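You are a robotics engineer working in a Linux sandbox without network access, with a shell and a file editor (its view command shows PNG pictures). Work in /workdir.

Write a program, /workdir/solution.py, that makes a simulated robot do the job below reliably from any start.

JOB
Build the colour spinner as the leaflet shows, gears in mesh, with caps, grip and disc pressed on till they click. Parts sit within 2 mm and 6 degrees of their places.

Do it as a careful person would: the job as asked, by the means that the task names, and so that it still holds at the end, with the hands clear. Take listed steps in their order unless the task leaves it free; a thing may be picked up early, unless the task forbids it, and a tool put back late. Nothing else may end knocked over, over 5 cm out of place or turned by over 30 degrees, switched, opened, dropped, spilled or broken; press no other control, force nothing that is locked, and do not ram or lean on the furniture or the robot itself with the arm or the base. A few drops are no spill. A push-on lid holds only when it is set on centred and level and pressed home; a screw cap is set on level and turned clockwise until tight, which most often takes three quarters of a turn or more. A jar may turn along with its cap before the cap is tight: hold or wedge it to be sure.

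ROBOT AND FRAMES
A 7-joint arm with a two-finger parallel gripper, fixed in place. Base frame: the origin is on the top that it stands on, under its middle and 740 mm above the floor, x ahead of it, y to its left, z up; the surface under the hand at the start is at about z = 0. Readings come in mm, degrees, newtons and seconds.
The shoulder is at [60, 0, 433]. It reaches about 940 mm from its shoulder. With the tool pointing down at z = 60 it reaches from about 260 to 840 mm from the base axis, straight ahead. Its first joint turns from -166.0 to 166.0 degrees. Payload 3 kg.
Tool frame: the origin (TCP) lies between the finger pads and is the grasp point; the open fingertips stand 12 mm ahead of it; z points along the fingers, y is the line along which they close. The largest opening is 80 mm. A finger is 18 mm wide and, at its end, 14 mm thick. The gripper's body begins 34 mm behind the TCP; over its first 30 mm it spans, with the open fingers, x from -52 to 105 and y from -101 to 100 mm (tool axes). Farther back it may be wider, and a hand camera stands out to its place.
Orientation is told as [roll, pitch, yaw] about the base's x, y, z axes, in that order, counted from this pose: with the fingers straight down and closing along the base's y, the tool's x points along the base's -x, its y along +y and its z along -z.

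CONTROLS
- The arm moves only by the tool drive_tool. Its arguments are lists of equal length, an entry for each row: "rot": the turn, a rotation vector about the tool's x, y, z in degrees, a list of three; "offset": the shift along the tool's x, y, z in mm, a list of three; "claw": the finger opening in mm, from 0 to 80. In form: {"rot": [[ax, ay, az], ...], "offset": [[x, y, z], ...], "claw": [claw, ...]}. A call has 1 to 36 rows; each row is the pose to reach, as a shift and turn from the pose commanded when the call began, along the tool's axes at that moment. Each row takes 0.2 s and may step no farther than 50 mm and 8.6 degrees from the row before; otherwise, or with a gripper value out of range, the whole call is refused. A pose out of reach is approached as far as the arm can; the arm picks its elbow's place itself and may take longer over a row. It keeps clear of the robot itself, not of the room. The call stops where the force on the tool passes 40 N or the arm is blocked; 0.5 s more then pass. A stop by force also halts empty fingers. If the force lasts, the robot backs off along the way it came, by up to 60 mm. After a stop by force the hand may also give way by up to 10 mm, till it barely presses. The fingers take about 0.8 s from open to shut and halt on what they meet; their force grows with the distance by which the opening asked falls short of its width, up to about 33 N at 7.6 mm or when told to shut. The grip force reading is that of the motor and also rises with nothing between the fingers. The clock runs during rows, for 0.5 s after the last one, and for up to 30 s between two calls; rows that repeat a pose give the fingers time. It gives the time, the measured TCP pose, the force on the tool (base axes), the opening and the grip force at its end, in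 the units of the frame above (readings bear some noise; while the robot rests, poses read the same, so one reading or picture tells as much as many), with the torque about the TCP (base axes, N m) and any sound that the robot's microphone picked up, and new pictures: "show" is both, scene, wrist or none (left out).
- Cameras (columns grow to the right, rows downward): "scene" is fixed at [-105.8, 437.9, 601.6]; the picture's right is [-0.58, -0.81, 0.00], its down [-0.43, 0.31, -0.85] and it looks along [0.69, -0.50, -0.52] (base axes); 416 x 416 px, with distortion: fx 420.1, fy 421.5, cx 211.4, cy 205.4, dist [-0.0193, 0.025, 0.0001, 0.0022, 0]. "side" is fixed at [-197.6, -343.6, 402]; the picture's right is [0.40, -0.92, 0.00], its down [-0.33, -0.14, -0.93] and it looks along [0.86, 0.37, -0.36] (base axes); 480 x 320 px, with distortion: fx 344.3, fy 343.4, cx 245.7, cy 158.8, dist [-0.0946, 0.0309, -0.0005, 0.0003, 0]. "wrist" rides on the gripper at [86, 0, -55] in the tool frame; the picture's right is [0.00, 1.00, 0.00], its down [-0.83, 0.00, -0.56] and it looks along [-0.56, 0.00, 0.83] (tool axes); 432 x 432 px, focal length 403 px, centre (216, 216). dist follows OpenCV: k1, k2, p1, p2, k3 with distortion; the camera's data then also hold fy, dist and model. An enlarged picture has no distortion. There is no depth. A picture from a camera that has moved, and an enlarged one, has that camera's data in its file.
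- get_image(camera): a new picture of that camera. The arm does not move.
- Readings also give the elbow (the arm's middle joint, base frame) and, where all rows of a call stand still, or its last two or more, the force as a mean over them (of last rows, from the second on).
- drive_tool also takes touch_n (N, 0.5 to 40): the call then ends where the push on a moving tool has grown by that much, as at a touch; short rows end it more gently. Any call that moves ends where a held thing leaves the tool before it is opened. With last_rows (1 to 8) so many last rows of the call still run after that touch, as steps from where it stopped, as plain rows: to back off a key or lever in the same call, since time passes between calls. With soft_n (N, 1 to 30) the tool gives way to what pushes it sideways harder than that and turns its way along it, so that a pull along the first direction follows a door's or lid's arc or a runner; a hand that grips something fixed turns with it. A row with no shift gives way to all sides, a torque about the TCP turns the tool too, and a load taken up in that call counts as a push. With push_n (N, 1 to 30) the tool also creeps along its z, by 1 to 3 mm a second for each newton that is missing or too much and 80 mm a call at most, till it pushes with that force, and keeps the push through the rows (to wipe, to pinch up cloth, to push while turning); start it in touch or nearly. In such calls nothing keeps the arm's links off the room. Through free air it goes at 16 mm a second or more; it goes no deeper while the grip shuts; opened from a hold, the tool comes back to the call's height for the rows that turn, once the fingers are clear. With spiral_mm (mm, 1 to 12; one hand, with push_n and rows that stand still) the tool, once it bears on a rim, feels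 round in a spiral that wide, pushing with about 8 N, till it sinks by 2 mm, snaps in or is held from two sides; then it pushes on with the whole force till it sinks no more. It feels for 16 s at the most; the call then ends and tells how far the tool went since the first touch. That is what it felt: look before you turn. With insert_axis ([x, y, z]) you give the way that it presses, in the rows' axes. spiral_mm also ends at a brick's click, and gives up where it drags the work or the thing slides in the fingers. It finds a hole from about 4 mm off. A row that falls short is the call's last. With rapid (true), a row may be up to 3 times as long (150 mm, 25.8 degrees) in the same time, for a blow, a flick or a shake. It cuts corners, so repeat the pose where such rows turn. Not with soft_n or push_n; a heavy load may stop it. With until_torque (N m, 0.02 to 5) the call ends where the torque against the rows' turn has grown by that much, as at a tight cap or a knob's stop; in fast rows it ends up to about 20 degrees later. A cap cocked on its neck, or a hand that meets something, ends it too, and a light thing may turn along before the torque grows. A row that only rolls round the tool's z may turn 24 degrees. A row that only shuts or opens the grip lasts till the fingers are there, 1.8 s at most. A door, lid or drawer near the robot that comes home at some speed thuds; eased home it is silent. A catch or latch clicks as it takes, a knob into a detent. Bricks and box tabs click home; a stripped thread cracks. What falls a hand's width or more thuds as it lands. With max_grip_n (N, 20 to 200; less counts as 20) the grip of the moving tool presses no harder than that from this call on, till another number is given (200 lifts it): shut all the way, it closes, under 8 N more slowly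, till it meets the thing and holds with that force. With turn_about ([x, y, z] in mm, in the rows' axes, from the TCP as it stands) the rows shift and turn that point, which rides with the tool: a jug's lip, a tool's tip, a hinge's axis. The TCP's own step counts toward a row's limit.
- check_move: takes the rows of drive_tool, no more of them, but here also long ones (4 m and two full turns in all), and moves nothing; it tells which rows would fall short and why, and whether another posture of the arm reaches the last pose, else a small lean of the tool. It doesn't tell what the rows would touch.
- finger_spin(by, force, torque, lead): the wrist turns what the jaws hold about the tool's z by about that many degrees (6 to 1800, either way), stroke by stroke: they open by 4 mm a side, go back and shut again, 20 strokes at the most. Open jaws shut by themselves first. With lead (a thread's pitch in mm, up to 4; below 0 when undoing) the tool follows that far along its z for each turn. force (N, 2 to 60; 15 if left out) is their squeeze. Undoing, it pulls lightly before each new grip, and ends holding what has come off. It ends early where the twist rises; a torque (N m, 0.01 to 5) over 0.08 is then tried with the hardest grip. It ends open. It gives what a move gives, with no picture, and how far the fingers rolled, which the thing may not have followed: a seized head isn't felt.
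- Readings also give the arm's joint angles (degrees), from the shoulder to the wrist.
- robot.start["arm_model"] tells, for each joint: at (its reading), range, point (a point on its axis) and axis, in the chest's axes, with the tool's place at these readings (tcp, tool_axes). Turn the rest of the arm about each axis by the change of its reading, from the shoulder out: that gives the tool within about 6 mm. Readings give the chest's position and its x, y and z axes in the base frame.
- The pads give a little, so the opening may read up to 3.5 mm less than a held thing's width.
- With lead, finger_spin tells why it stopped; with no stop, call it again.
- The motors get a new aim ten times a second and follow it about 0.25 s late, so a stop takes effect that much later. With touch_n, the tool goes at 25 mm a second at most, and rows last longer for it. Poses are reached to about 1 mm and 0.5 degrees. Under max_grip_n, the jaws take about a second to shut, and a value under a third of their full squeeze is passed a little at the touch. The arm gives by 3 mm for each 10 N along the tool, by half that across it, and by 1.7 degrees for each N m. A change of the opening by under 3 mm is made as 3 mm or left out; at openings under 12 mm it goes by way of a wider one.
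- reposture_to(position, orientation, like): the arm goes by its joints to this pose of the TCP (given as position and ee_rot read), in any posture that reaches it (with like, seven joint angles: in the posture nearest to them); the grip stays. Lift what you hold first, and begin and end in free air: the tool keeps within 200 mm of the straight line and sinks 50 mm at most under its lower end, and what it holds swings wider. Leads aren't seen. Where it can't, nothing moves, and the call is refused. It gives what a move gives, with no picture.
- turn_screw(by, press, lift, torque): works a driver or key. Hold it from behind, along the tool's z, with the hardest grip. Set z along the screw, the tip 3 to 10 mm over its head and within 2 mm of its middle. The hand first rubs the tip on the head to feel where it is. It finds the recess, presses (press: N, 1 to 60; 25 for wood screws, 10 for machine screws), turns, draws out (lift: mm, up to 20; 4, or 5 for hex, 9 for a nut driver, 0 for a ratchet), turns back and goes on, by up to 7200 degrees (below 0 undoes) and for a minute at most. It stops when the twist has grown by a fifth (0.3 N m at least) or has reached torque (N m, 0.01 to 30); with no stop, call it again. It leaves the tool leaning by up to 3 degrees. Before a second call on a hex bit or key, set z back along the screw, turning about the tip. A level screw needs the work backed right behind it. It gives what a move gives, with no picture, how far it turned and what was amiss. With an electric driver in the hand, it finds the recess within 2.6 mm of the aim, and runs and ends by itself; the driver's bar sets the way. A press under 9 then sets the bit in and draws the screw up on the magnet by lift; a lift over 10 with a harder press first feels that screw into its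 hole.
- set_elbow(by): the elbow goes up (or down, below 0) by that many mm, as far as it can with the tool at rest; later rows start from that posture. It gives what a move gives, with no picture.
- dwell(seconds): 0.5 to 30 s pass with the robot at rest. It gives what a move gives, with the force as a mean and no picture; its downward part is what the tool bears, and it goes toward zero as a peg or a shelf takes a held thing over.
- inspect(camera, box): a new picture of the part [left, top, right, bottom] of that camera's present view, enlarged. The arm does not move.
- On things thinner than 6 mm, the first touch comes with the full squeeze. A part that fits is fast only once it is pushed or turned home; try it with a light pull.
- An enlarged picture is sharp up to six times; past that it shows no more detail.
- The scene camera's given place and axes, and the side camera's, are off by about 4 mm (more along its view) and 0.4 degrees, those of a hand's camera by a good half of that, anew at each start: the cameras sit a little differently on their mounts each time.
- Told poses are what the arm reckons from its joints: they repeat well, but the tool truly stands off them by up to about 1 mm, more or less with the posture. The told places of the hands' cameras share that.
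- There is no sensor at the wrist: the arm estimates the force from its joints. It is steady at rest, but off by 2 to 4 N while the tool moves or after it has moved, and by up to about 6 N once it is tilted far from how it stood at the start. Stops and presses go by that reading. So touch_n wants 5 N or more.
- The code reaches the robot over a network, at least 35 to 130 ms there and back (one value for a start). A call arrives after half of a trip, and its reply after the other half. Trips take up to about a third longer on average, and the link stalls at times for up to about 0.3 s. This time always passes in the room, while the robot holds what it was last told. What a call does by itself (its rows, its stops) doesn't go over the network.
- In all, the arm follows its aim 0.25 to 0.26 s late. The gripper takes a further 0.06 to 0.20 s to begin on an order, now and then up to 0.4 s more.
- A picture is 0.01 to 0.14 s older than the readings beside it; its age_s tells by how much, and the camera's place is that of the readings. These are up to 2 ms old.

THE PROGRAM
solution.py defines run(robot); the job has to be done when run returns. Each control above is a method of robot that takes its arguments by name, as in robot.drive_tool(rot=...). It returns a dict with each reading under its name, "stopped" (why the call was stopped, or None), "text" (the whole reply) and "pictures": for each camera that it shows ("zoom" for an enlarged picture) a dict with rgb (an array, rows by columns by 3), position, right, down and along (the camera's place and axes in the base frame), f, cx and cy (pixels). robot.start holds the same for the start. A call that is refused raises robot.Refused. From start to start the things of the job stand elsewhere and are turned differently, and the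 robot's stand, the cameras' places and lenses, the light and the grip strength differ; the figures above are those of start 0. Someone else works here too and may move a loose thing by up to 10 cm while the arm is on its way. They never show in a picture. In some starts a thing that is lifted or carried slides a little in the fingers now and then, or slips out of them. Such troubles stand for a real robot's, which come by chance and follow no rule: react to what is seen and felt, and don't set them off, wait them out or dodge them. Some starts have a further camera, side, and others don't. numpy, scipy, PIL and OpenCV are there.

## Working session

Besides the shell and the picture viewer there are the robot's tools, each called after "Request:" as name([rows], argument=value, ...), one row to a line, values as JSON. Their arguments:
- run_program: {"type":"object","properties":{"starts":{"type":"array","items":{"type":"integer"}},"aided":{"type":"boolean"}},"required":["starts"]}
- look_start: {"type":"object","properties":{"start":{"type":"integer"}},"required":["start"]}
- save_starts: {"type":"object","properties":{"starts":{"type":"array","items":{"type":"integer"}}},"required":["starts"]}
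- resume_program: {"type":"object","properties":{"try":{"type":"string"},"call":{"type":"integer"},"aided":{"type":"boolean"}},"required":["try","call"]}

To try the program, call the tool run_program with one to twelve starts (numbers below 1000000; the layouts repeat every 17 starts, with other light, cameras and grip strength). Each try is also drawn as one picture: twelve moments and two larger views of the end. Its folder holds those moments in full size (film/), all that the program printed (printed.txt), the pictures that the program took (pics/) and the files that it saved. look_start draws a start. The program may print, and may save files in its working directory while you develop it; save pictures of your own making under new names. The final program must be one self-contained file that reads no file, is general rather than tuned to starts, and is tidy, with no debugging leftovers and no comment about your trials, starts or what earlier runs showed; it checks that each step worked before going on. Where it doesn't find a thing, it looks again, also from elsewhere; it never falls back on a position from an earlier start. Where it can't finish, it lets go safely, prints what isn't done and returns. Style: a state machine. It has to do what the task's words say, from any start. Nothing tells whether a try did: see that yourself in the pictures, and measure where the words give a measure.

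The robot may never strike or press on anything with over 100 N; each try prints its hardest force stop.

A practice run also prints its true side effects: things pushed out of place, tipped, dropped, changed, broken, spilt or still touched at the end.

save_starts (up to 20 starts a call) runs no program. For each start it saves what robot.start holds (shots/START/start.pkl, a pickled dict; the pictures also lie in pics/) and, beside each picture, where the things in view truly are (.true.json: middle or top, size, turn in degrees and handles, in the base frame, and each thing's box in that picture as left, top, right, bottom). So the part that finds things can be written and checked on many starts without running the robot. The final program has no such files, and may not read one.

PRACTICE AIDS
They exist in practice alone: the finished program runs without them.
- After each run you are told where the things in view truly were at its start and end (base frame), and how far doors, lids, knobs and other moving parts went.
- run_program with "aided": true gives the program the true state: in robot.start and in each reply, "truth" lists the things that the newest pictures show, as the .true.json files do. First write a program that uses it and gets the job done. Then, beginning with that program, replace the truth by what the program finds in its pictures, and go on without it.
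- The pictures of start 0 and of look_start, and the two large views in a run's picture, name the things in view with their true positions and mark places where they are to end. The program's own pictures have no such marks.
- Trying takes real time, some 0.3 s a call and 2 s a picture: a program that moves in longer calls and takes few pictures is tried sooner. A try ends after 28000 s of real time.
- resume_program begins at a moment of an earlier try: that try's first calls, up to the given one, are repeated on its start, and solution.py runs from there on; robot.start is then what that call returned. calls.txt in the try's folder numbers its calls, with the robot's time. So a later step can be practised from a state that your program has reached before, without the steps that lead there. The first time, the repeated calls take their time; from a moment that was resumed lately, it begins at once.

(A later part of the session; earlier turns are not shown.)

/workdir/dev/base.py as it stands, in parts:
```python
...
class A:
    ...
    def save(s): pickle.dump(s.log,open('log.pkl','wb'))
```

Request:
run_program(starts=[236,237,238,239,240,241,242,243,244,245,246,247])

```text
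start 236: the program ran to its end; ended at 602 s after 472 calls; force stops 1, the hardest at 40 N; side effects: none; picture: runs/060_start236/film.png
truly, at the start (base frame, mm): gear plate middle [308.0, -393.0, 46.0], turned 135.0 degrees; tall pinion middle [390.0, -487.0, 38.0], turned 170.0 degrees; short spacer middle [567.0, -401.0, 5.0], turned 110.0 degrees; medium spacer middle [175.0, -291.0, 22.0], turned 120.0 degrees; long spacer middle [614.0, -487.0, 15.0], turned 124.0 degrees; double gear middle [488.0, -554.0, 22.0], turned 56.0 degrees; double gear middle [117.0, -216.0, 22.0], turned 135.0 degrees; crank gear middle [100.0, -313.0, 13.0], turned -129.0 degrees; axle cap middle [530.0, -509.0, 19.0], turned -76.0 degrees; axle cap middle [334.0, -287.0, 19.0], turned 66.0 degrees; axle cap middle [180.0, -117.0, 19.0], turned -102.0 degrees; crank grip middle [181.0, -368.0, 12.0], turned -94.0 degrees; colour disc middle [455.0, -401.0, 18.0], turned 135.0 degrees; colour spinner leaflet middle [49.0, -490.0, 133.0], turned 129.0 degrees; orange t-shirt middle [-204.0, -274.0, 32.0], its own corners (two of the hem, then the upper outer ends) [[-152.0, -215.0, 1.0], [-196.0, -272.0, 1.0], [-309.0, -239.0, 1.0], [-111.0, -289.0, 1.0]], the middle of its top edge [-279.0, -317.0, 5.0], 20% lying open; mug middle [-304.0, -495.0, 48.0], turned -175.0 degrees
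truly, at the end (base frame, mm): gear plate middle [308.0, -393.0, 46.0], turned 135.0 degrees; tall pinion middle [345.0, -430.0, 48.0], turned 148.0 degrees; short spacer middle [320.0, -405.0, 27.0], turned -170.0 degrees; medium spacer middle [296.0, -381.0, 32.0], turned -153.0 degrees; long spacer middle [272.0, -357.0, 37.0], turned -179.0 degrees; double gear middle [320.0, -405.0, 42.0], turned 102.0 degrees; double gear middle [296.0, -381.0, 52.0], turned 146.0 degrees; crank gear middle [271.0, -357.0, 65.0], turned 133.0 degrees; axle cap middle [296.0, -381.0, 68.0], turned -57.0 degrees; axle cap middle [320.0, -405.0, 58.0], turned 90.0 degrees; axle cap middle [271.0, -356.0, 78.0], turned -131.0 degrees; crank grip middle [259.0, -344.0, 75.0], turned -1.0 degrees; colour disc middle [345.0, -430.0, 72.0], turned 135.0 degrees; gear project board middle [336.0, -365.0, 10.0], turned 135.0 degrees; colour spinner leaflet middle [49.0, -490.0, 133.0], turned 129.0 degrees
The colour spinner is built.

start 237: the program ran to its end; ended at 770 s after 545 calls; force stops 0; side effects: none; picture: runs/060_start237/film.png
truly, at the start (base frame, mm): gear plate middle [392.0, 308.0, 46.0], turned -135.0 degrees; tall pinion middle [286.0, 365.0, 38.0], turned 141.0 degrees; short spacer middle [454.0, 532.0, 17.0], turned -118.0 degrees; medium spacer middle [319.0, 122.0, 10.0], turned -69.0 degrees; long spacer middle [499.0, 442.0, 27.0], turned 131.0 degrees; double gear middle [547.0, 515.0, 22.0], turned 50.0 degrees; double gear middle [216.0, 117.0, 22.0], turned -135.0 degrees; crank gear middle [291.0, 62.0, 13.0], turned 55.0 degrees; axle cap middle [433.0, 584.0, 7.0], turned 58.0 degrees; axle cap middle [447.0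, 186.0, 7.0], turned 86.0 degrees; crank grip middle [532.0, 340.0, 8.0], turned 35.0 degrees; colour disc middle [401.0, 455.0, 18.0], turned -135.0 degrees; gear project board middle [364.0, 336.0, 10.0], turned -135.0 degrees
truly, at the end (base frame, mm): gear plate middle [392.0, 305.0, 46.0], turned -136.0 degrees; tall pinion middle [429.0, 341.0, 48.0], turned 90.0 degrees; short spacer middle [404.0, 317.0, 27.0], turned -119.0 degrees; medium spacer middle [380.0, 293.0, 32.0], turned 8.0 degrees; long spacer middle [355.0, 269.0, 37.0], turned -169.0 degrees; double gear middle [405.0, 317.0, 42.0], turned 87.0 degrees; double gear middle [380.0, 293.0, 52.0], turned -127.0 degrees; crank gear middle [355.0, 269.0, 65.0], turned -137.0 degrees; axle cap middle [380.0, 293.0, 68.0], turned 74.0 degrees; axle cap middle [404.0, 317.0, 58.0], turned 98.0 degrees; axle cap middle [355.0, 269.0, 78.0], turned -113.0 degrees; crank grip middle [342.0, 257.0, 75.0], turned 86.0 degrees; colour disc middle [429.0, 341.0, 72.0], turned -135.0 degrees; gear project board middle [364.0, 336.0, 10.0], turned -135.0 degrees; colour spinner leaflet middle [543.0, 52.0, 133.0], turned -139.0 degrees
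The colour spinner is built.

start 238: the program ran to its end; ended at 590 s after 441 calls; force stops 1, the hardest at 40 N; side effects: none; picture: runs/060_start238/film.png
truly, at the start (base frame, mm): gear plate middle [495.0, -60.0, 46.0], turned -180.0 degrees; tall pinion middle [465.0, -159.0, 26.0], turned 89.0 degrees; short spacer middle [780.0, 120.0, 5.0], turned 114.0 degrees; medium spacer middle [286.0, 20.0, 22.0], turned -90.0 degrees; long spacer middle [654.0, -10.0, 27.0], turned -87.0 degrees; double gear middle [787.0, -46.0, 22.0], turned 115.0 degrees; double gear middle [235.0, -70.0, 22.0], turned -180.0 degrees; crank gear middle [335.0, -70.0, 25.0], turned -180.0 degrees; axle cap middle [673.0, 107.0, 7.0], turned 12.0 degrees; axle cap middle [489.0, 65.0, 19.0], turned -26.0 degrees; axle cap middle [215.0, -129.0, 7.0], turned -85.0 degrees; crank grip middle [439.0, 59.0, 20.0], turned -178.0 degrees; colour disc middle [605.0, 38.0, 18.0], turned 180.0 degrees; colour spinner leaflet middle [411.0, -306.0, 133.0], turned 176.0 degrees; gear project board middle [495.0, -20.0, 10.0], turned 180.0 degrees
truly, at the end (base frame, mm): gear plate middle [494.0, -60.0, 46.0], turned -180.0 degrees; tall pinion middle [546.0, -60.0, 48.0], turned 90.0 degrees; short spacer middle [511.0, -60.0, 27.0], turned -154.0 degrees; medium spacer middle [477.0, -60.0, 32.0], turned -127.0 degrees; long spacer middle [443.0, -60.0, 37.0], turned -14.0 degrees; double gear middle [512.0, -60.0, 42.0], turned 113.0 degrees; double gear middle [477.0, -60.0, 52.0], turned 179.0 degrees; crank gear middle [443.0, -60.0, 65.0], turned -180.0 degrees; axle cap middle [477.0, -60.0, 68.0], turned 29.0 degrees; axle cap middle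 [512.0, -60.0, 58.0], turned -2.0 degrees; axle cap middle [443.0, -60.0, 78.0], turned -54.0 degrees; crank grip middle [425.0, -60.0, 75.0], turned 16.0 degrees; colour disc middle [546.0, -60.0, 72.0], turned -180.0 degrees; gear project board middle [495.0, -20.0, 10.0], turned -180.0 degrees; colour spinner leaflet middle [411.0, -306.0, 133.0], turned 176.0 degrees
The colour spinner is built.

start 239: the program ran to its end; ended at 706 s after 508 calls; force stops 2, the hardest at 47 N; side effects: none; picture: runs/060_start239/film.png
truly, at the start (base frame, mm): gear plate middle [308.0, -393.0, 46.0], turned 135.0 degrees; tall pinion middle [327.0, -580.0, 11.0], turned -55.0 degrees; short spacer middle [617.0, -460.0, 5.0], turned -30.0 degrees; medium spacer middle [205.0, -188.0, 22.0], turned -157.0 degrees; long spacer middle [542.0, -463.0, 27.0], turned -125.0 degrees; double gear middle [494.0, -535.0, 22.0], turned 32.0 degrees; double gear middle [117.0, -216.0, 22.0], turned 135.0 degrees; crank gear middle [187.0, -286.0, 25.0], turned 135.0 degrees; axle cap middle [583.0, -425.0, 7.0], turned -48.0 degrees; axle cap middle [214.0, -478.0, 7.0], turned -174.0 degrees; axle cap middle [210.0, -101.0, 19.0], turned 178.0 degrees; crank grip middle [329.0, -523.0, 8.0], turned 15.0 degrees; colour disc middle [455.0, -401.0, 18.0], turned 135.0 degrees; gear project board middle [336.0, -364.0, 10.0], turned 135.0 degrees
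truly, at the end (base frame, mm): gear plate middle [308.0, -394.0, 46.0], turned 135.0 degrees; tall pinion middle [345.0, -430.0, 48.0], turned -143.0 degrees; short spacer middle [320.0, -406.0, 27.0], turned 48.0 degrees; medium spacer middle [296.0, -381.0, 32.0], turned -170.0 degrees; long spacer middle [272.0, -357.0, 37.0], turned -68.0 degrees; double gear middle [320.0, -406.0, 42.0], turned 88.0 degrees; double gear middle [296.0, -382.0, 52.0], turned 141.0 degrees; crank gear middle [272.0, -357.0, 65.0], turned 135.0 degrees; axle cap middle [296.0, -381.0, 68.0], turned -29.0 degrees; axle cap middle [320.0, -406.0, 58.0], turned -149.0 degrees; axle cap middle [272.0, -357.0, 78.0], turned 166.0 degrees; crank grip middle [259.0, -344.0, 75.0], turned -32.0 degrees; colour disc middle [345.0, -430.0, 72.0], turned 135.0 degrees; gear project board middle [336.0, -365.0, 10.0], turned 135.0 degrees; colour spinner leaflet middle [28.0, -511.0, 133.0], turned 129.0 degrees
The colour spinner is built.

start 240: the program ran to its end; ended at 653 s after 481 calls; force stops 0; side effects: none; picture: runs/060_start240/film.png
truly, at the start (base frame, mm): gear plate middle [392.0, 308.0, 46.0], turned -135.0 degrees; tall pinion middle [494.0, 378.0, 38.0], turned -132.0 degrees; short spacer middle [453.0, 544.0, 17.0], turned 32.0 degrees; medium spacer middle [213.0, 196.0, 22.0], turned -68.0 degrees; long spacer middle [472.0, 627.0, 15.0], turned 14.0 degrees; double gear middle [528.0, 475.0, 22.0], turned 56.0 degrees; double gear middle [216.0, 117.0, 22.0], turned -135.0 degrees; crank gear middle [287.0, 82.0, 19.0], turned -147.0 degrees; axle cap middle [435.0, 592.0, 7.0], turned 40.0 degrees; axle cap middle [337.0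, 428.0, 19.0], turned -171.0 degrees; axle cap middle [139.0, 226.0, 19.0], turned 140.0 degrees; crank grip middle [307.0, 239.0, 19.0], turned -32.0 degrees; colour disc middle [401.0, 455.0, 18.0], turned -135.0 degrees; colour spinner leaflet middle [571.0, 74.0, 133.0], turned -132.0 degrees; gear project board middle [364.0, 336.0, 10.0], turned -135.0 degrees
truly, at the end (base frame, mm): gear plate middle [393.0, 308.0, 46.0], turned -135.0 degrees; tall pinion middle [429.0, 344.0, 48.0], turned -98.0 degrees; short spacer middle [405.0, 320.0, 27.0], turned 98.0 degrees; long spacer middle [357.0, 271.0, 37.0], turned 87.0 degrees; double gear middle [405.0, 320.0, 42.0], turned 57.0 degrees; double gear middle [381.0, 295.0, 52.0], turned -107.0 degrees; crank gear middle [356.0, 271.0, 65.0], turned -134.0 degrees; axle cap middle [356.0, 271.0, 78.0], turned 83.0 degrees; axle cap middle [405.0, 320.0, 58.0], turned -146.0 degrees; axle cap middle [381.0, 295.0, 68.0], turned 147.0 degrees; crank grip middle [344.0, 258.0, 75.0], turned 50.0 degrees; colour disc middle [429.0, 344.0, 72.0], turned -135.0 degrees; gear project board middle [364.0, 336.0, 10.0], turned -135.0 degrees; colour spinner leaflet middle [571.0, 74.0, 133.0], turned -132.0 degrees
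The colour spinner is built.

start 241: the program ran to its end; ended at 659 s after 471 calls; force stops 1, the hardest at 40 N; side effects: none; picture: runs/060_start241/film.png
truly, at the start (base frame, mm): gear plate middle [343.0, -357.0, 46.0], turned 135.0 degrees; tall pinion middle [409.0, -265.0, 38.0], turned 50.0 degrees; short spacer middle [607.0, -439.0, 17.0], turned -96.0 degrees; medium spacer middle [194.0, -227.0, 22.0], turned 90.0 degrees; long spacer middle [509.0, -472.0, 27.0], turned 61.0 degrees; double gear middle [545.0, -561.0, 22.0], turned -173.0 degrees; double gear middle [152.0, -180.0, 22.0], turned 135.0 degrees; crank gear middle [106.0, -252.0, 13.0], turned 109.0 degrees; axle cap middle [660.0, -436.0, 7.0], turned -21.0 degrees; axle cap middle [186.0, -365.0, 7.0], turned -43.0 degrees; axle cap middle [262.0, -24.0, 7.0], turned 170.0 degrees; crank grip middle [259.0, -289.0, 20.0], turned -99.0 degrees; colour disc middle [490.0, -366.0, 18.0], turned 135.0 degrees; colour spinner leaflet middle [216.0, -604.0, 133.0], turned 135.0 degrees; gear project board middle [371.0, -329.0, 10.0], turned 135.0 degrees
truly, at the end (base frame, mm): gear plate middle [342.0, -357.0, 46.0], turned 135.0 degrees; tall pinion middle [379.0, -394.0, 48.0], turned 50.0 degrees; short spacer middle [354.0, -369.0, 27.0], turned -30.0 degrees; medium spacer middle [330.0, -345.0, 32.0], turned 78.0 degrees; long spacer middle [306.0, -320.0, 37.0], turned 133.0 degrees; double gear middle [355.0, -369.0, 42.0], turned -175.0 degrees; double gear middle [330.0, -345.0, 52.0], turned 129.0 degrees; crank gear middle [306.0, -321.0, 65.0], turned 138.0 degrees; axle cap middle [330.0, -345.0, 68.0], turned -21.0 degrees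; axle cap middle [355.0, -369.0, 58.0], turned -19.0 degrees; axle cap middle [306.0, -320.0, 78.0], turned 168.0 degrees; crank grip middle [292.0, -309.0, 75.0], turned 118.0 degrees; colour disc middle [379.0, -394.0, 72.0], turned 135.0 degrees; gear project board middle [371.0, -329.0, 10.0], turned 135.0 degrees; colour spinner leaflet middle [216.0, -604.0, 133.0], turned 135.0 degrees
The colour spinner is built.

start 242: the program ran to its end; ended at 829 s after 570 calls; force stops 0; side effects: none; picture: runs/060_start242/film.png
truly, at the start (base frame, mm): gear plate middle [390.0, 308.0, 46.0], turned -135.0 degrees; tall pinion middle [307.0, 368.0, 38.0], turned 89.0 degrees; short spacer middle [479.0, 442.0, 17.0], turned 138.0 degrees; medium spacer middle [217.0, 193.0, 22.0], turned -38.0 degrees; long spacer middle [458.0, 549.0, 27.0], turned -92.0 degrees; double gear middle [542.0, 497.0, 22.0], turned -107.0 degrees; double gear middle [212.0, 118.0, 22.0], turned -135.0 degrees; crank gear middle [287.0, 144.0, 25.0], turned 36.0 degrees; axle cap middle [492.0, 567.0, 19.0], turned 69.0 degrees; axle cap middle [513.0, 401.0, 19.0], turned 50.0 degrees; axle cap middle [101.0, 231.0, 7.0], turned -135.0 degrees; crank grip middle [544.0, 309.0, 8.0], turned 162.0 degrees; colour disc middle [399.0, 455.0, 18.0], turned -135.0 degrees; gear project board middle [362.0, 336.0, 10.0], turned -135.0 degrees
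truly, at the end (base frame, mm): gear plate middle [389.0, 308.0, 46.0], turned -136.0 degrees; tall pinion middle [426.0, 343.0, 48.0], turned 104.0 degrees; short spacer middle [401.0, 320.0, 27.0], turned -176.0 degrees; medium spacer middle [376.0, 296.0, 32.0], turned -45.0 degrees; long spacer middle [351.0, 272.0, 37.0], turned -20.0 degrees; double gear middle [401.0, 320.0, 42.0], turned -88.0 degrees; double gear middle [376.0, 295.0, 52.0], turned -108.0 degrees; crank gear middle [352.0, 272.0, 65.0], turned -133.0 degrees; axle cap middle [376.0, 296.0, 68.0], turned 69.0 degrees; axle cap middle [401.0, 320.0, 58.0], turned 43.0 degrees; axle cap middle [352.0, 272.0, 78.0], turned -152.0 degrees; crank grip middle [339.0, 259.0, 75.0], turned 60.0 degrees; colour disc middle [426.0, 343.0, 72.0], turned -135.0 degrees; gear project board middle [362.0, 336.0, 10.0], turned -135.0 degrees; colour spinner leaflet middle [599.0, 108.0, 133.0], turned -138.0 degrees
The colour spinner is built.

start 243: the program ran to its end; ended at 643 s after 470 calls; force stops 2, the hardest at 40 N; side effects: none; picture: runs/060_start243/film.png
truly, at the start (base frame, mm): gear plate middle [495.0, -60.0, 46.0], turned -180.0 degrees; tall pinion middle [646.0, -142.0, 26.0], turned 55.0 degrees; short spacer middle [740.0, 115.0, 5.0], turned -105.0 degrees; medium spacer middle [270.0, 0.0, 22.0], turned -52.0 degrees; long spacer middle [695.0, 105.0, 15.0], turned 75.0 degrees; double gear middle [729.0, -10.0, 22.0], turned 157.0 degrees; double gear middle [235.0, -70.0, 22.0], turned -180.0 degrees; crank gear middle [326.0, -113.0, 25.0], turned 130.0 degrees; axle cap middle [660.0, 41.0, 19.0], turned -165.0 degrees; axle cap middle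 [553.0, 55.0, 19.0], turned 29.0 degrees; axle cap middle [212.0, 65.0, 19.0], turned 92.0 degrees; crank grip middle [385.0, -9.0, 20.0], turned 95.0 degrees; colour disc middle [605.0, 38.0, 18.0], turned -180.0 degrees
truly, at the end (base frame, mm): gear plate middle [495.0, -60.0, 46.0], turned 180.0 degrees; tall pinion middle [547.0, -60.0, 48.0], turned 55.0 degrees; short spacer middle [512.0, -60.0, 27.0], turned -69.0 degrees; medium spacer middle [478.0, -60.0, 32.0], turned -10.0 degrees; long spacer middle [443.0, -60.0, 37.0], turned 146.0 degrees; double gear middle [512.0, -61.0, 42.0], turned 173.0 degrees; double gear middle [478.0, -60.0, 52.0], turned -177.0 degrees; crank gear middle [443.0, -60.0, 65.0], turned 179.0 degrees; axle cap middle [478.0, -60.0, 68.0], turned -165.0 degrees; axle cap middle [512.0, -60.0, 58.0], turned 47.0 degrees; axle cap middle [443.0, -60.0, 78.0], turned 91.0 degrees; crank grip middle [425.0, -60.0, 75.0], turned -17.0 degrees; colour disc middle [547.0, -60.0, 72.0], turned -180.0 degrees; gear project board middle [495.0, -20.0, 10.0], turned -180.0 degrees; colour spinner leaflet middle [531.0, -338.0, 133.0], turned -172.0 degrees
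The colour spinner is built.

start 244: the program ran to its end; ended at 575 s after 436 calls; force stops 0; side effects: none; picture: runs/060_start244/film.png
truly, at the start (base frame, mm): gear plate middle [495.0, -60.0, 46.0], turned -180.0 degrees; tall pinion middle [631.0, -100.0, 38.0], turned 59.0 degrees; short spacer middle [712.0, 117.0, 5.0], turned -158.0 degrees; medium spacer middle [308.0, -17.0, 22.0], turned -64.0 degrees; long spacer middle [668.0, 74.0, 27.0], turned 113.0 degrees; double gear middle [782.0, -45.0, 22.0], turned 138.0 degrees; double gear middle [235.0, -70.0, 22.0], turned -180.0 degrees; crank gear middle [288.0, -162.0, 13.0], turned 41.0 degrees; axle cap middle [657.0, 111.0, 7.0], turned -106.0 degrees; axle cap middle [380.0, 6.0, 19.0], turned 6.0 degrees; axle cap middle [249.0, 2.0, 19.0], turned 46.0 degrees; crank grip middle [466.0, 58.0, 20.0], turned -82.0 degrees; colour disc middle [605.0, 38.0, 18.0], turned -180.0 degrees; gear project board middle [495.0, -20.0, 10.0], turned -180.0 degrees
truly, at the end (base frame, mm): gear plate middle [496.0, -60.0, 46.0], turned -180.0 degrees; tall pinion middle [547.0, -60.0, 48.0], turned 58.0 degrees; medium spacer middle [478.0, -60.0, 32.0], turned 3.0 degrees; long spacer middle [444.0, -60.0, 37.0], turned -161.0 degrees; double gear middle [513.0, -60.0, 42.0], turned 171.0 degrees; double gear middle [478.0, -60.0, 52.0], turned -176.0 degrees; crank gear middle [444.0, -60.0, 65.0], turned 179.0 degrees; axle cap middle [478.0, -60.0, 68.0], turned -89.0 degrees; axle cap middle [513.0, -60.0, 58.0], turned 29.0 degrees; axle cap middle [444.0, -60.0, 78.0], turned 64.0 degrees; crank grip middle [426.0, -60.0, 75.0], turned -163.0 degrees;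 colour disc middle [547.0, -60.0, 72.0], turned -180.0 degrees; gear project board middle [495.0, -20.0, 10.0], turned -180.0 degrees; colour spinner leaflet middle [598.0, -344.0, 133.0], turned -178.0 degrees
The colour spinner is built.

start 245: the program ran to its end; ended at 596 s after 450 calls; force stops 0; side effects: none; picture: runs/060_start245/film.png
truly, at the start (base frame, mm): gear plate middle [428.0, 272.0, 46.0], turned -135.0 degrees; tall pinion middle [605.0, 312.0, 26.0], turned -168.0 degrees; short spacer middle [523.0, 579.0, 5.0], turned 145.0 degrees; medium spacer middle [251.0, 176.0, 22.0], turned 167.0 degrees; long spacer middle [481.0, 552.0, 15.0], turned 65.0 degrees; double gear middle [608.0, 508.0, 22.0], turned 172.0 degrees; double gear middle [251.0, 81.0, 22.0], turned -135.0 degrees; crank gear middle [346.0, 115.0, 25.0], turned -19.0 degrees; axle cap middle [532.0, 443.0, 19.0], turned -70.0 degrees; axle cap middle [420.0, 135.0, 7.0], turned 84.0 degrees; axle cap middle [198.0, 132.0, 19.0], turned -150.0 degrees; crank grip middle [247.0, 245.0, 20.0], turned 174.0 degrees; colour disc middle [436.0, 419.0, 18.0], turned -135.0 degrees; gear project board middle [400.0, 301.0, 10.0], turned -135.0 degrees
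truly, at the end (base frame, mm): gear plate middle [428.0, 272.0, 46.0], turned -135.0 degrees; tall pinion middle [464.0, 309.0, 48.0], turned 145.0 degrees; short spacer middle [440.0, 284.0, 27.0], turned -128.0 degrees; long spacer middle [392.0, 236.0, 37.0], turned 163.0 degrees; double gear middle [440.0, 284.0, 42.0], turned -159.0 degrees; double gear middle [416.0, 260.0, 52.0], turned -128.0 degrees; crank gear middle [392.0, 236.0, 65.0], turned -136.0 degrees; axle cap middle [416.0, 260.0, 68.0], turned -52.0 degrees; axle cap middle [440.0, 285.0, 58.0], turned 108.0 degrees; axle cap middle [392.0, 236.0, 78.0], turned -126.0 degrees; crank grip middle [379.0, 223.0, 75.0], turned 36.0 degrees; colour disc middle [464.0, 309.0, 72.0], turned -135.0 degrees; gear project board middle [400.0, 301.0, 10.0], turned -135.0 degrees; colour spinner leaflet middle [692.0, 127.0, 133.0], turned -145.0 degrees
The colour spinner is built.

start 246: the simulator could not run this start; take another

start 247: the program ran to its end; ended at 607 s after 456 calls; force stops 0; side effects: none; picture: runs/060_start247/film.png
truly, at the start (base frame, mm): gear plate middle [392.0, 308.0, 46.0], turned -135.0 degrees; tall pinion middle [522.0, 369.0, 38.0], turned -77.0 degrees; short spacer middle [380.0, 526.0, 5.0], turned 40.0 degrees; medium spacer middle [207.0, 244.0, 22.0], turned -140.0 degrees; long spacer middle [532.0, 533.0, 27.0], turned 175.0 degrees; double gear middle [563.0, 458.0, 22.0], turned 77.0 degrees; double gear middle [216.0, 117.0, 22.0], turned -135.0 degrees; crank gear middle [320.0, 87.0, 13.0], turned -134.0 degrees; axle cap middle [462.0, 619.0, 7.0], turned 65.0 degrees; axle cap middle [340.0, 428.0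, 19.0], turned -43.0 degrees; axle cap middle [231.0, 62.0, 19.0], turned 159.0 degrees; crank grip middle [229.0, 307.0, 20.0], turned -69.0 degrees; colour disc middle [401.0, 455.0, 18.0], turned -135.0 degrees; colour spinner leaflet middle [639.0, 191.0, 133.0], turned -131.0 degrees
truly, at the end (base frame, mm): gear plate middle [392.0, 308.0, 46.0], turned -135.0 degrees; tall pinion middle [429.0, 345.0, 48.0], turned -101.0 degrees; short spacer middle [405.0, 320.0, 27.0], turned 96.0 degrees; medium spacer middle [380.0, 296.0, 32.0], turned -80.0 degrees; long spacer middle [356.0, 271.0, 37.0], turned -126.0 degrees; double gear middle [405.0, 320.0, 42.0], turned 93.0 degrees; double gear middle [380.0, 296.0, 52.0], turned -128.0 degrees; crank gear middle [356.0, 271.0, 65.0], turned -134.0 degrees; axle cap middle [356.0, 271.0, 78.0], turned 84.0 degrees; axle cap middle [405.0, 320.0, 58.0], turned -18.0 degrees; axle cap middle [380.0, 296.0, 68.0], turned -165.0 degrees; crank grip middle [343.0, 258.0, 75.0], turned 54.0 degrees; colour disc middle [429.0, 345.0, 72.0], turned -135.0 degrees; gear project board middle [364.0, 336.0, 10.0], turned -135.0 degrees; colour spinner leaflet middle [639.0, 191.0, 133.0], turned -131.0 degrees
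The colour spinner is built.
```

```bash
cd /workdir && python3 - <<'E'
from PIL import Image, ImageDraw
import glob
ds=sorted(d for d in glob.glob('runs/060_start*') if glob.glob(d+'/film.png'))
W=Image.new('RGB',(1600,1200))
for i,d in enumerate(ds):
    im=Image.open(d+'/film.png').crop((760,600,1160,1000)); ImageDraw.Draw(im).text((4,4),d[-3:],fill=(255,0,0)); W.paste(im,(400*(i%4),400*(i//4)))
W.save('/tmp/ends060.png')
E
ls runs/060_start237 runs/060_start237/film; for d in runs/060_start2*; do [ -f $d/calls.txt ] && echo $d $(awk '{print $4}' $d/calls.txt | sort | uniq -c | tr -s ' \n' ' ') "|" $(cat $d/printed.txt); done; head -3 runs/060_start237/calls.txt; grep -v "^[0-9]* [0-9.]* s [a-z_]*$" runs/060_start2*/calls.txt | head -20
```

```text
runs/060_start237:
calls.txt
film
film.png
pics
printed.txt
solution.py

runs/060_start237/film:
00_0s.png
01_33s.png
02_58s.png
03_95s.png
04_139s.png
05_176s.png
06_247s.png
07_308s.png
08_429s.png
09_595s.png
10_664s.png
11_770s.png
runs/060_start236 55 check_move 255 drive_tool 54 dwell 6 get_image 87 inspect 15 set_elbow | The colour spinner is built.
runs/060_start237 73 check_move 275 drive_tool 71 dwell 22 get_image 88 inspect 16 set_elbow | The colour spinner is built.
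runs/060_start238 54 check_move 232 drive_tool 53 dwell 5 get_image 86 inspect 11 set_elbow | The colour spinner is built.
runs/060_start239 62 check_move 274 drive_tool 60 dwell 7 get_image 92 inspect 13 set_elbow | The colour spinner is built.
runs/060_start240 59 check_move 251 drive_tool 57 dwell 7 get_image 88 inspect 19 set_elbow | The colour spinner is built.
runs/060_start241 59 check_move 239 drive_tool 58 dwell 9 get_image 95 inspect 11 set_elbow | The colour spinner is built.
runs/060_start242 70 check_move 293 drive_tool 69 dwell 12 get_image 109 inspect 17 set_elbow | The colour spinner is built.
runs/060_start243 59 check_move 246 drive_tool 58 dwell 6 get_image 89 inspect 12 set_elbow | The colour spinner is built.
runs/060_start244 53 check_move 222 drive_tool 52 dwell 6 get_image 84 inspect 19 set_elbow | The colour spinner is built.
runs/060_start245 55 check_move 231 drive_tool 53 dwell 7 get_image 91 inspect 13 set_elbow | The colour spinner is built.
runs/060_start247 55 check_move 226 drive_tool 54 dwell 7 get_image 94 inspect 20 set_elbow | The colour spinner is built.
1 1.3 s drive_tool
2 1.5 s check_move
3 5.3 s drive_tool
```

View /tmp/ends060.png

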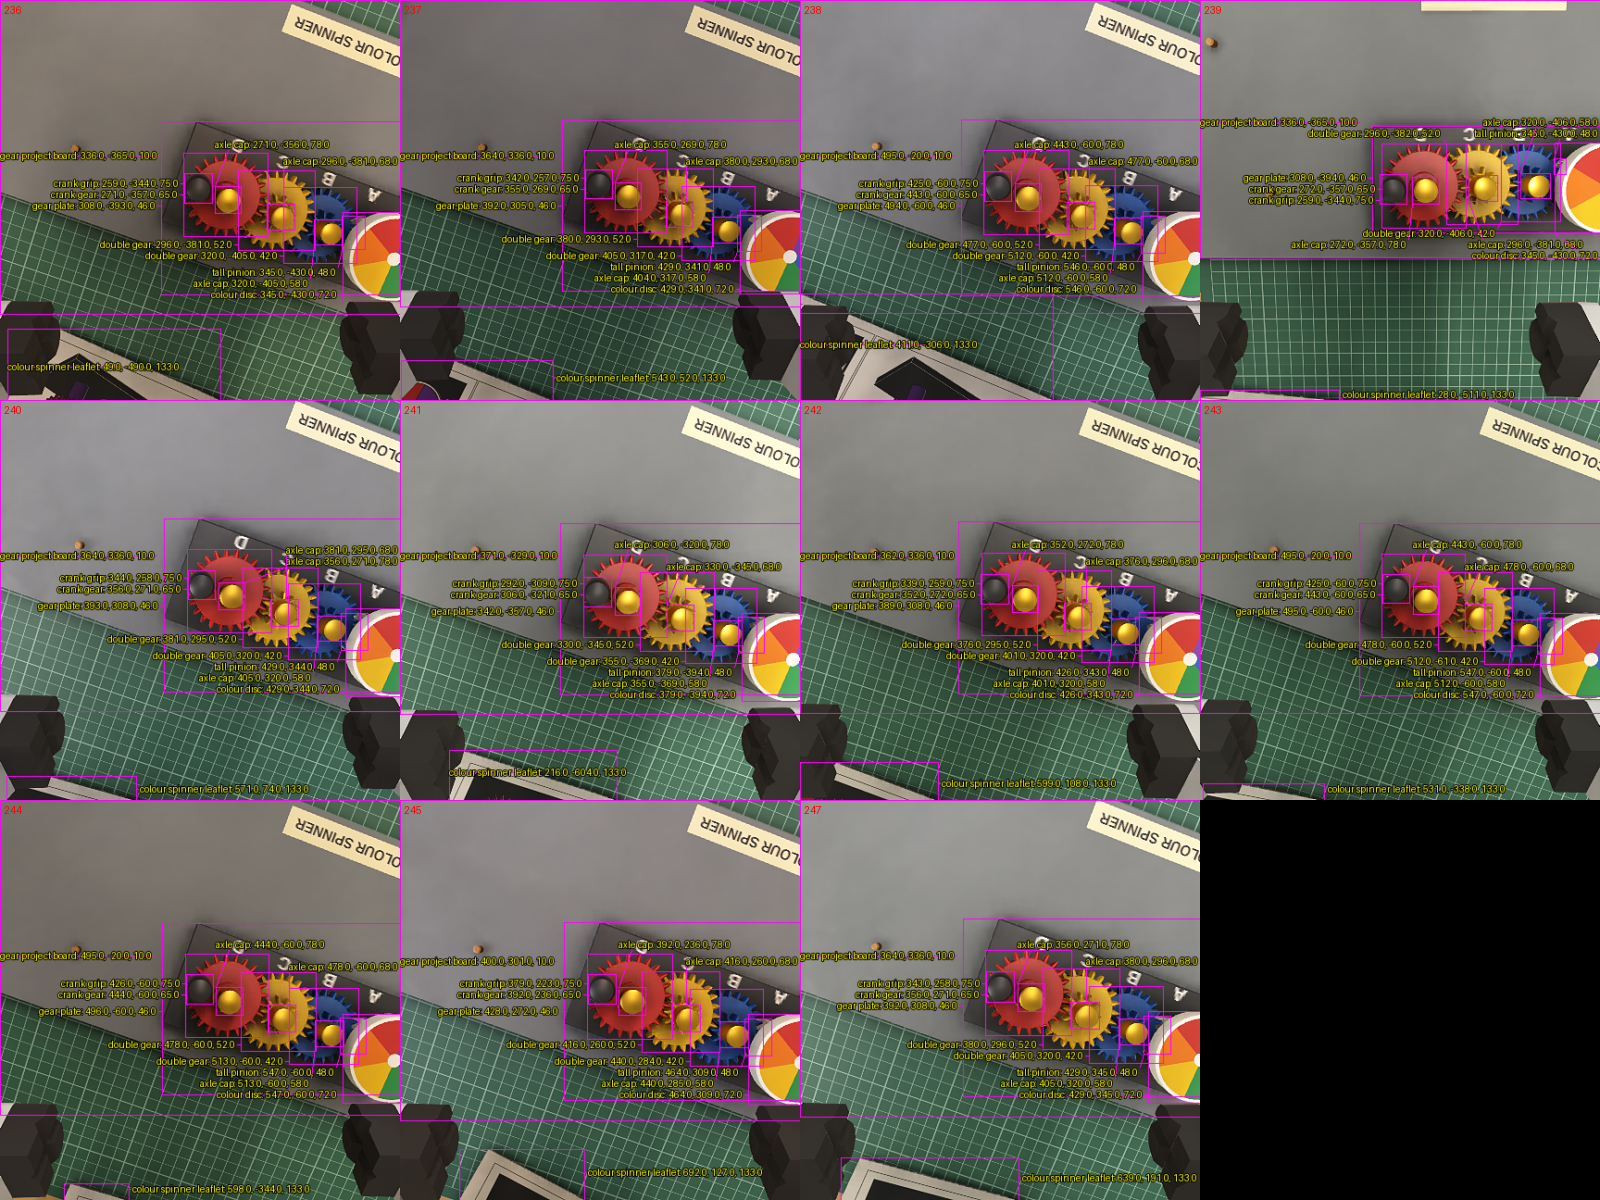

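```bash
cd /workdir && python3 - <<'E'
import glob,os
for d in sorted(glob.glob('runs/060_start*')):
    if not os.path.exists(d+'/calls.txt'): continue
    C=[l.split() for l in open(d+'/calls.txt')]
    s=''.join({'drive_tool':'d','check_move':'c','dwell':'w','get_image':'G','inspect':'i','set_elbow':''}[c[3]] for c in C)
    print(d[-3:],[(int(c[0]),round(float(c[1]))) for c in C if c[3]=='get_image'])
    for k,c in enumerate(C):
        if c[3]=='get_image' and float(c[1])>80:
            print('     ',c[0],''.join({'drive_tool':'d','check_move':'c','dwell':'w','get_image':'G','inspect':'i','set_elbow':''}[x[3]] for x in C[max(0,k-24):k+1]))
E
```

```text
236 [(5, 6), (9, 11), (40, 43), (44, 47), (55, 58), (63, 68)]
237 [(5, 6), (9, 12), (40, 47), (45, 52), (58, 66), (65, 77), (70, 84), (74, 86), (78, 89), (82, 92), (86, 96), (90, 99), (94, 103), (98, 106), (102, 111), (107, 115), (111, 118), (115, 121), (119, 125), (123, 129), (127, 133), (132, 141)]
      70 iiiiiiiiicdwGiiicdwGicdwG
      74 iiiiicdwGiiicdwGicdwGcdwG
      78 icdwGiiicdwGicdwGcdwGcdwG
      82 GiiicdwGicdwGcdwGcdwGcdwG
      86 cdwGicdwGcdwGcdwGcdwGcdwG
      90 icdwGcdwGcdwGcdwGcdwGcdwG
      94 GcdwGcdwGcdwGcdwGcdwGcdwG
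      98 GcdwGcdwGcdwGcdwGcdwGcdwG
      102 GcdwGcdwGcdwGcdwGcdwGcdwG
      107 cdwGcdwGcdwGcdwGcdwGicdwG
      111 cdwGcdwGcdwGcdwGicdwGcdwG
      115 cdwGcdwGcdwGicdwGcdwGcdwG
      119 cdwGcdwGicdwGcdwGcdwGcdwG
      123 cdwGicdwGcdwGcdwGcdwGcdwG
      127 icdwGcdwGcdwGcdwGcdwGcdwG
      132 cdwGcdwGcdwGcdwGcdwGcddwG
238 [(5, 4), (36, 35), (40, 39), (51, 51), (60, 62)]
239 [(5, 5), (36, 37), (40, 41), (52, 54), (58, 61), (77, 91), (314, 436)]
      77 iicdwGiicdwidddddcddcdwG
      314 wiidddddddddcdwiicdwicdwG
240 [(5, 5), (9, 9), (40, 43), (45, 48), (57, 61), (64, 71), (238, 313)]
      238 wiidddddddcdwiicdwicdwG
241 [(5, 6), (9, 11), (39, 44), (43, 48), (52, 58), (63, 74), (71, 89), (299, 417), (304, 422)]
      71 iicdwGiiiiiiicdwGiiiicdwG
      299 wiidddddddddcdwiicdwicdwG
      304 dddddddcdwiicdwicdwGicdwG
242 [(5, 4), (35, 36), (40, 40), (51, 53), (61, 68), (69, 81), (75, 90), (80, 95), (85, 102), (91, 111), (96, 116), (102, 127)]
      69 iiicdwGiiiiiicdwGiiiicdwG
      75 GiiiiiicdwGiiiicdwGiicdwG
      80 iicdwGiiiicdwGiicdwGicdwG
      85 GiiiicdwGiicdwGicdwGicdwG
      91 dwGiicdwGicdwGicdwGiicdwG
      96 cdwGicdwGicdwGiicdwGicdwG
      102 dwGicdwGiicdwGicdwGiicdwG
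243 [(5, 5), (9, 9), (38, 42), (42, 46), (54, 59), (61, 69)]
244 [(5, 5), (9, 9), (41, 42), (45, 46), (57, 60), (65, 68)]
245 [(5, 6), (9, 10), (39, 41), (43, 45), (54, 56), (65, 74), (112, 150)]
      112 ddddcdwiicdwidddddcdcdwG
247 [(5, 4), (9, 9), (42, 45), (47, 50), (60, 66), (71, 85), (110, 142)]
      71 GiiiiiiiiicdwGiiiiiiicdwG
      110 dwiidddddddcdwiicdwicdwG
```

```bash
cd /workdir && python3 - <<'E'
from PIL import Image, ImageDraw
import glob,os
def pics(s):
    d='runs/060_start%d'%s; C=[l.split() for l in open(d+'/calls.txt')]
    cs=[int(c[0]) for c in C if c[3] in('get_image','inspect')]
    P=sorted(p for p in glob.glob(d+'/pics/*.png') if not os.path.basename(p).startswith('000'))
    print(s,len(cs),len(P)); return list(zip(cs,P))
W=Image.new('RGB',(1500,1500))
for r,(s,c) in enumerate([(239,77),(245,112),(239,314),(240,238),(241,299),(247,110)]):
    L=pics(s); k=[i for i,(n,_) in enumerate(L) if n==c][0]
    for j,(n,p) in enumerate(L[k-1:k+5]):
        im=Image.open(p).convert('RGB').resize((250,250)); ImageDraw.Draw(im).text((4,4),'%d #%d'%(s,n),fill=(255,0,0)); W.paste(im,(250*j,250*r))
W.save('/tmp/inc060.png')
E
python3 - <<'E'
for s in (237,242,239,243):
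    C=[l.split() for l in open('/workdir/runs/060_start%d/calls.txt'%s)]; out=''; t0=0
    for c in C:
        t=float(c[1]); ch={'drive_tool':'d','check_move':' c','dwell':'w','get_image':'G','inspect':'i','set_elbow':''}[c[3]]
        if ch==' c': ch=' %s:'%c[0]
        if ch=='d' and t-t0>7: ch='D%.0f'%(t-t0)
        out+=ch; t0=t
    print(s,out,'\n')
E
```

```text
239 99 99
245 98 98
239 99 99
240 95 95
241 104 104
247 101 101
237 d 2:dwG 6:dwG 10:dwi 14:dwi 19:dwi 23:dwi 27:dwi 32:dwi 36:ddwG 42:dwGiiiiiiiii 55:dwGiii 62:dwGi 67:dwG 71:dwG 75:dwG 79:dwG 83:dwG 87:dwG 91:dwG 95:dwG 99:dwGi 104:dwG 108:dwG 112:dwG 116:dwG 120:dwG 124:dwG 128:ddwGi 135:dwiddddd 144:dwiiddddddd 156:ddwii 163:dwiddddd 172:dwiiddddddd 184:dwii 190:dwiddddd 199:dwiidddddddddd 214:dwii 220:dwiddddd 229:dwiiddddddd 241:dwii 246:dwiddddd 256:dwiiddddddd 268:dwii 274:dwiddddd 283:dwiiddddddd 295:dwii 301:dwiD10dddd 311:ddwiiddddddddd 326:ddwii 333:dwiddddd 342:dwiiddddddddd 356:dwii 361:dwiddddd 370:dwiiddddddd 382:dwii 387:ddwi 393:ddddddd 401:dwiddddd 410:dwiddddd 419:dwiiddddddddd 433:ddwii 440:dwiD11dddd 449:dwiddddd 458:dwiddddd 467:ddwiddddd 477:dwiddddd 486:dwiiddddddddd 500:dwii 506:dwiddddd 515:dwiidddddddD8dddddd 534:dwii 540:dwi 544:d 

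242 d 2:dwG 6:dwi 10:dwi 14:dwi 18:dwi 22:dwi 27:dwi 31:ddwG 37:dwGiiiiiii 48:dwGiiiiii 58:dwGiiii 66:dwGii 72:dwGi 77:dwGi 82:dwGii 88:dwGi 93:dwGii 99:dwGii 105:dwiddddd 114:dwiiddddddd 126:dwii 132:dwiddddd 141:dwiiddddddd 153:dwii 159:dwiddddd 168:dwiiddddddd 180:dwii 186:dwiddddd 195:dwiiddddddd 207:dwii 212:dwi 216:dwiddddd 226:dwiiddddddd 238:dwii 243:dwiddddd 252:dwiiddddddd 264:dwii 270:dwiD9dddd 279:ddwiiddddddddd 294:ddwii 301:dwiddddd 310:dwiiddddddddd 324:dwii 330:dwiddddd 339:dwiiddddddddd 353:dwii 359:dwiddddd 368:dwiD8dddd 377:dwiD8dddd 386:dwiD9dddd 395:dwi 399:dwiddddd 408:dwiddddd 417:dwiddddd 426:ddwiddddd 437:dwiddddd 446:dwiiddddddddd 461:dwii 467:dwiddddd 476:dwiddddd 485:ddwiddddd 496:ddwiddddd 507:dwiddddd 516:dwiiddddddddd 530:dwii 536:dwiddddd 545:dwiiddddddddd 559:dwii 565:dwi 569:d 

239 d 2:dwG 6:dwi 10:dwi 15:dwi 19:dwi 23:dwi 28:dwi 32:ddwG 37:dwGiiiiiiii 49:dwGii 55:dwGii 61:dwiddddd 70:dd 74:dwGi 79:dwiD10dddd 89:dwiddddd 98:dwiddddd 107:ddwiddddd 117:dwiddddd 126:dwiiddddddd 139:dwii 144:dwiddddd 153:ddwiiddddddd 166:dwii 172:dwiddddd 181:dwiiddddddd 193:dwii 199:dwiddddd 208:dwiiddddddd 220:dwii 226:dwiddddd 236:dwiiddddddd 248:dwii 253:dwiddddd 262:dwiiddddddd 274:dwii 279:dwiddddd 288:dwiiddddddddd 302:dwii 307:dwi 311:dwGi 317:dwiddddd 326:dwiiddddddddd 340:dwii 345:dwiddddd 354:dwiiddddddddd 368:dwii 373:dwiddddd 382:dwiiddddddddd 396:dwii 401:ddwiddddd 412:ddwiddddd 422:dwiddddd 431:dwiiddddddddD17dddddd 451:dwii 457:dwidddddddd 469:dwii 475:dwiddddd 484:dwiiddddddddd 498:dwii 503:dwi 507:d 

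243 d 2:dwG 6:dwG 10:dwi 14:dwi 19:dwi 23:dwi 27:dwi 31:dwi 35:dwG 39:dwGiiiiiiii 51:dwGiii 58:dwGii 64:dwiddddd 73:dwiiddddddd 85:dwii 91:dwiddddd 100:dwiiddddddd 112:dwii 118:dwiddddd 127:dwiiddddddd 139:dwii 145:dwiddddd 155:dwiiddddddd 167:dwii 173:dwiddddd 182:dwiiddddddd 194:dwii 199:dwiddddd 208:dwiiddddddd 220:dwii 225:dwiddddd 234:dwiiddddddd 246:dwii 251:dwiddddd 260:dwiiddddddddd 274:dwii 279:dwiddddd 288:dwiiddddddddd 302:dwii 307:dwiddddd 317:dwiddddd 327:dwiddddd 336:dwiiddddddddd 350:dwii 356:dwi 360:dwiddddd 369:dwi 373:dwiddddd 382:ddwiddddd 393:ddwi 398:dwiddddd 407:dwiddddd 416:dwiiddddddddd 430:dwii 436:dwiddddd 445:dwiiddddddddd 459:dwii 465:dwi 469:d 
```

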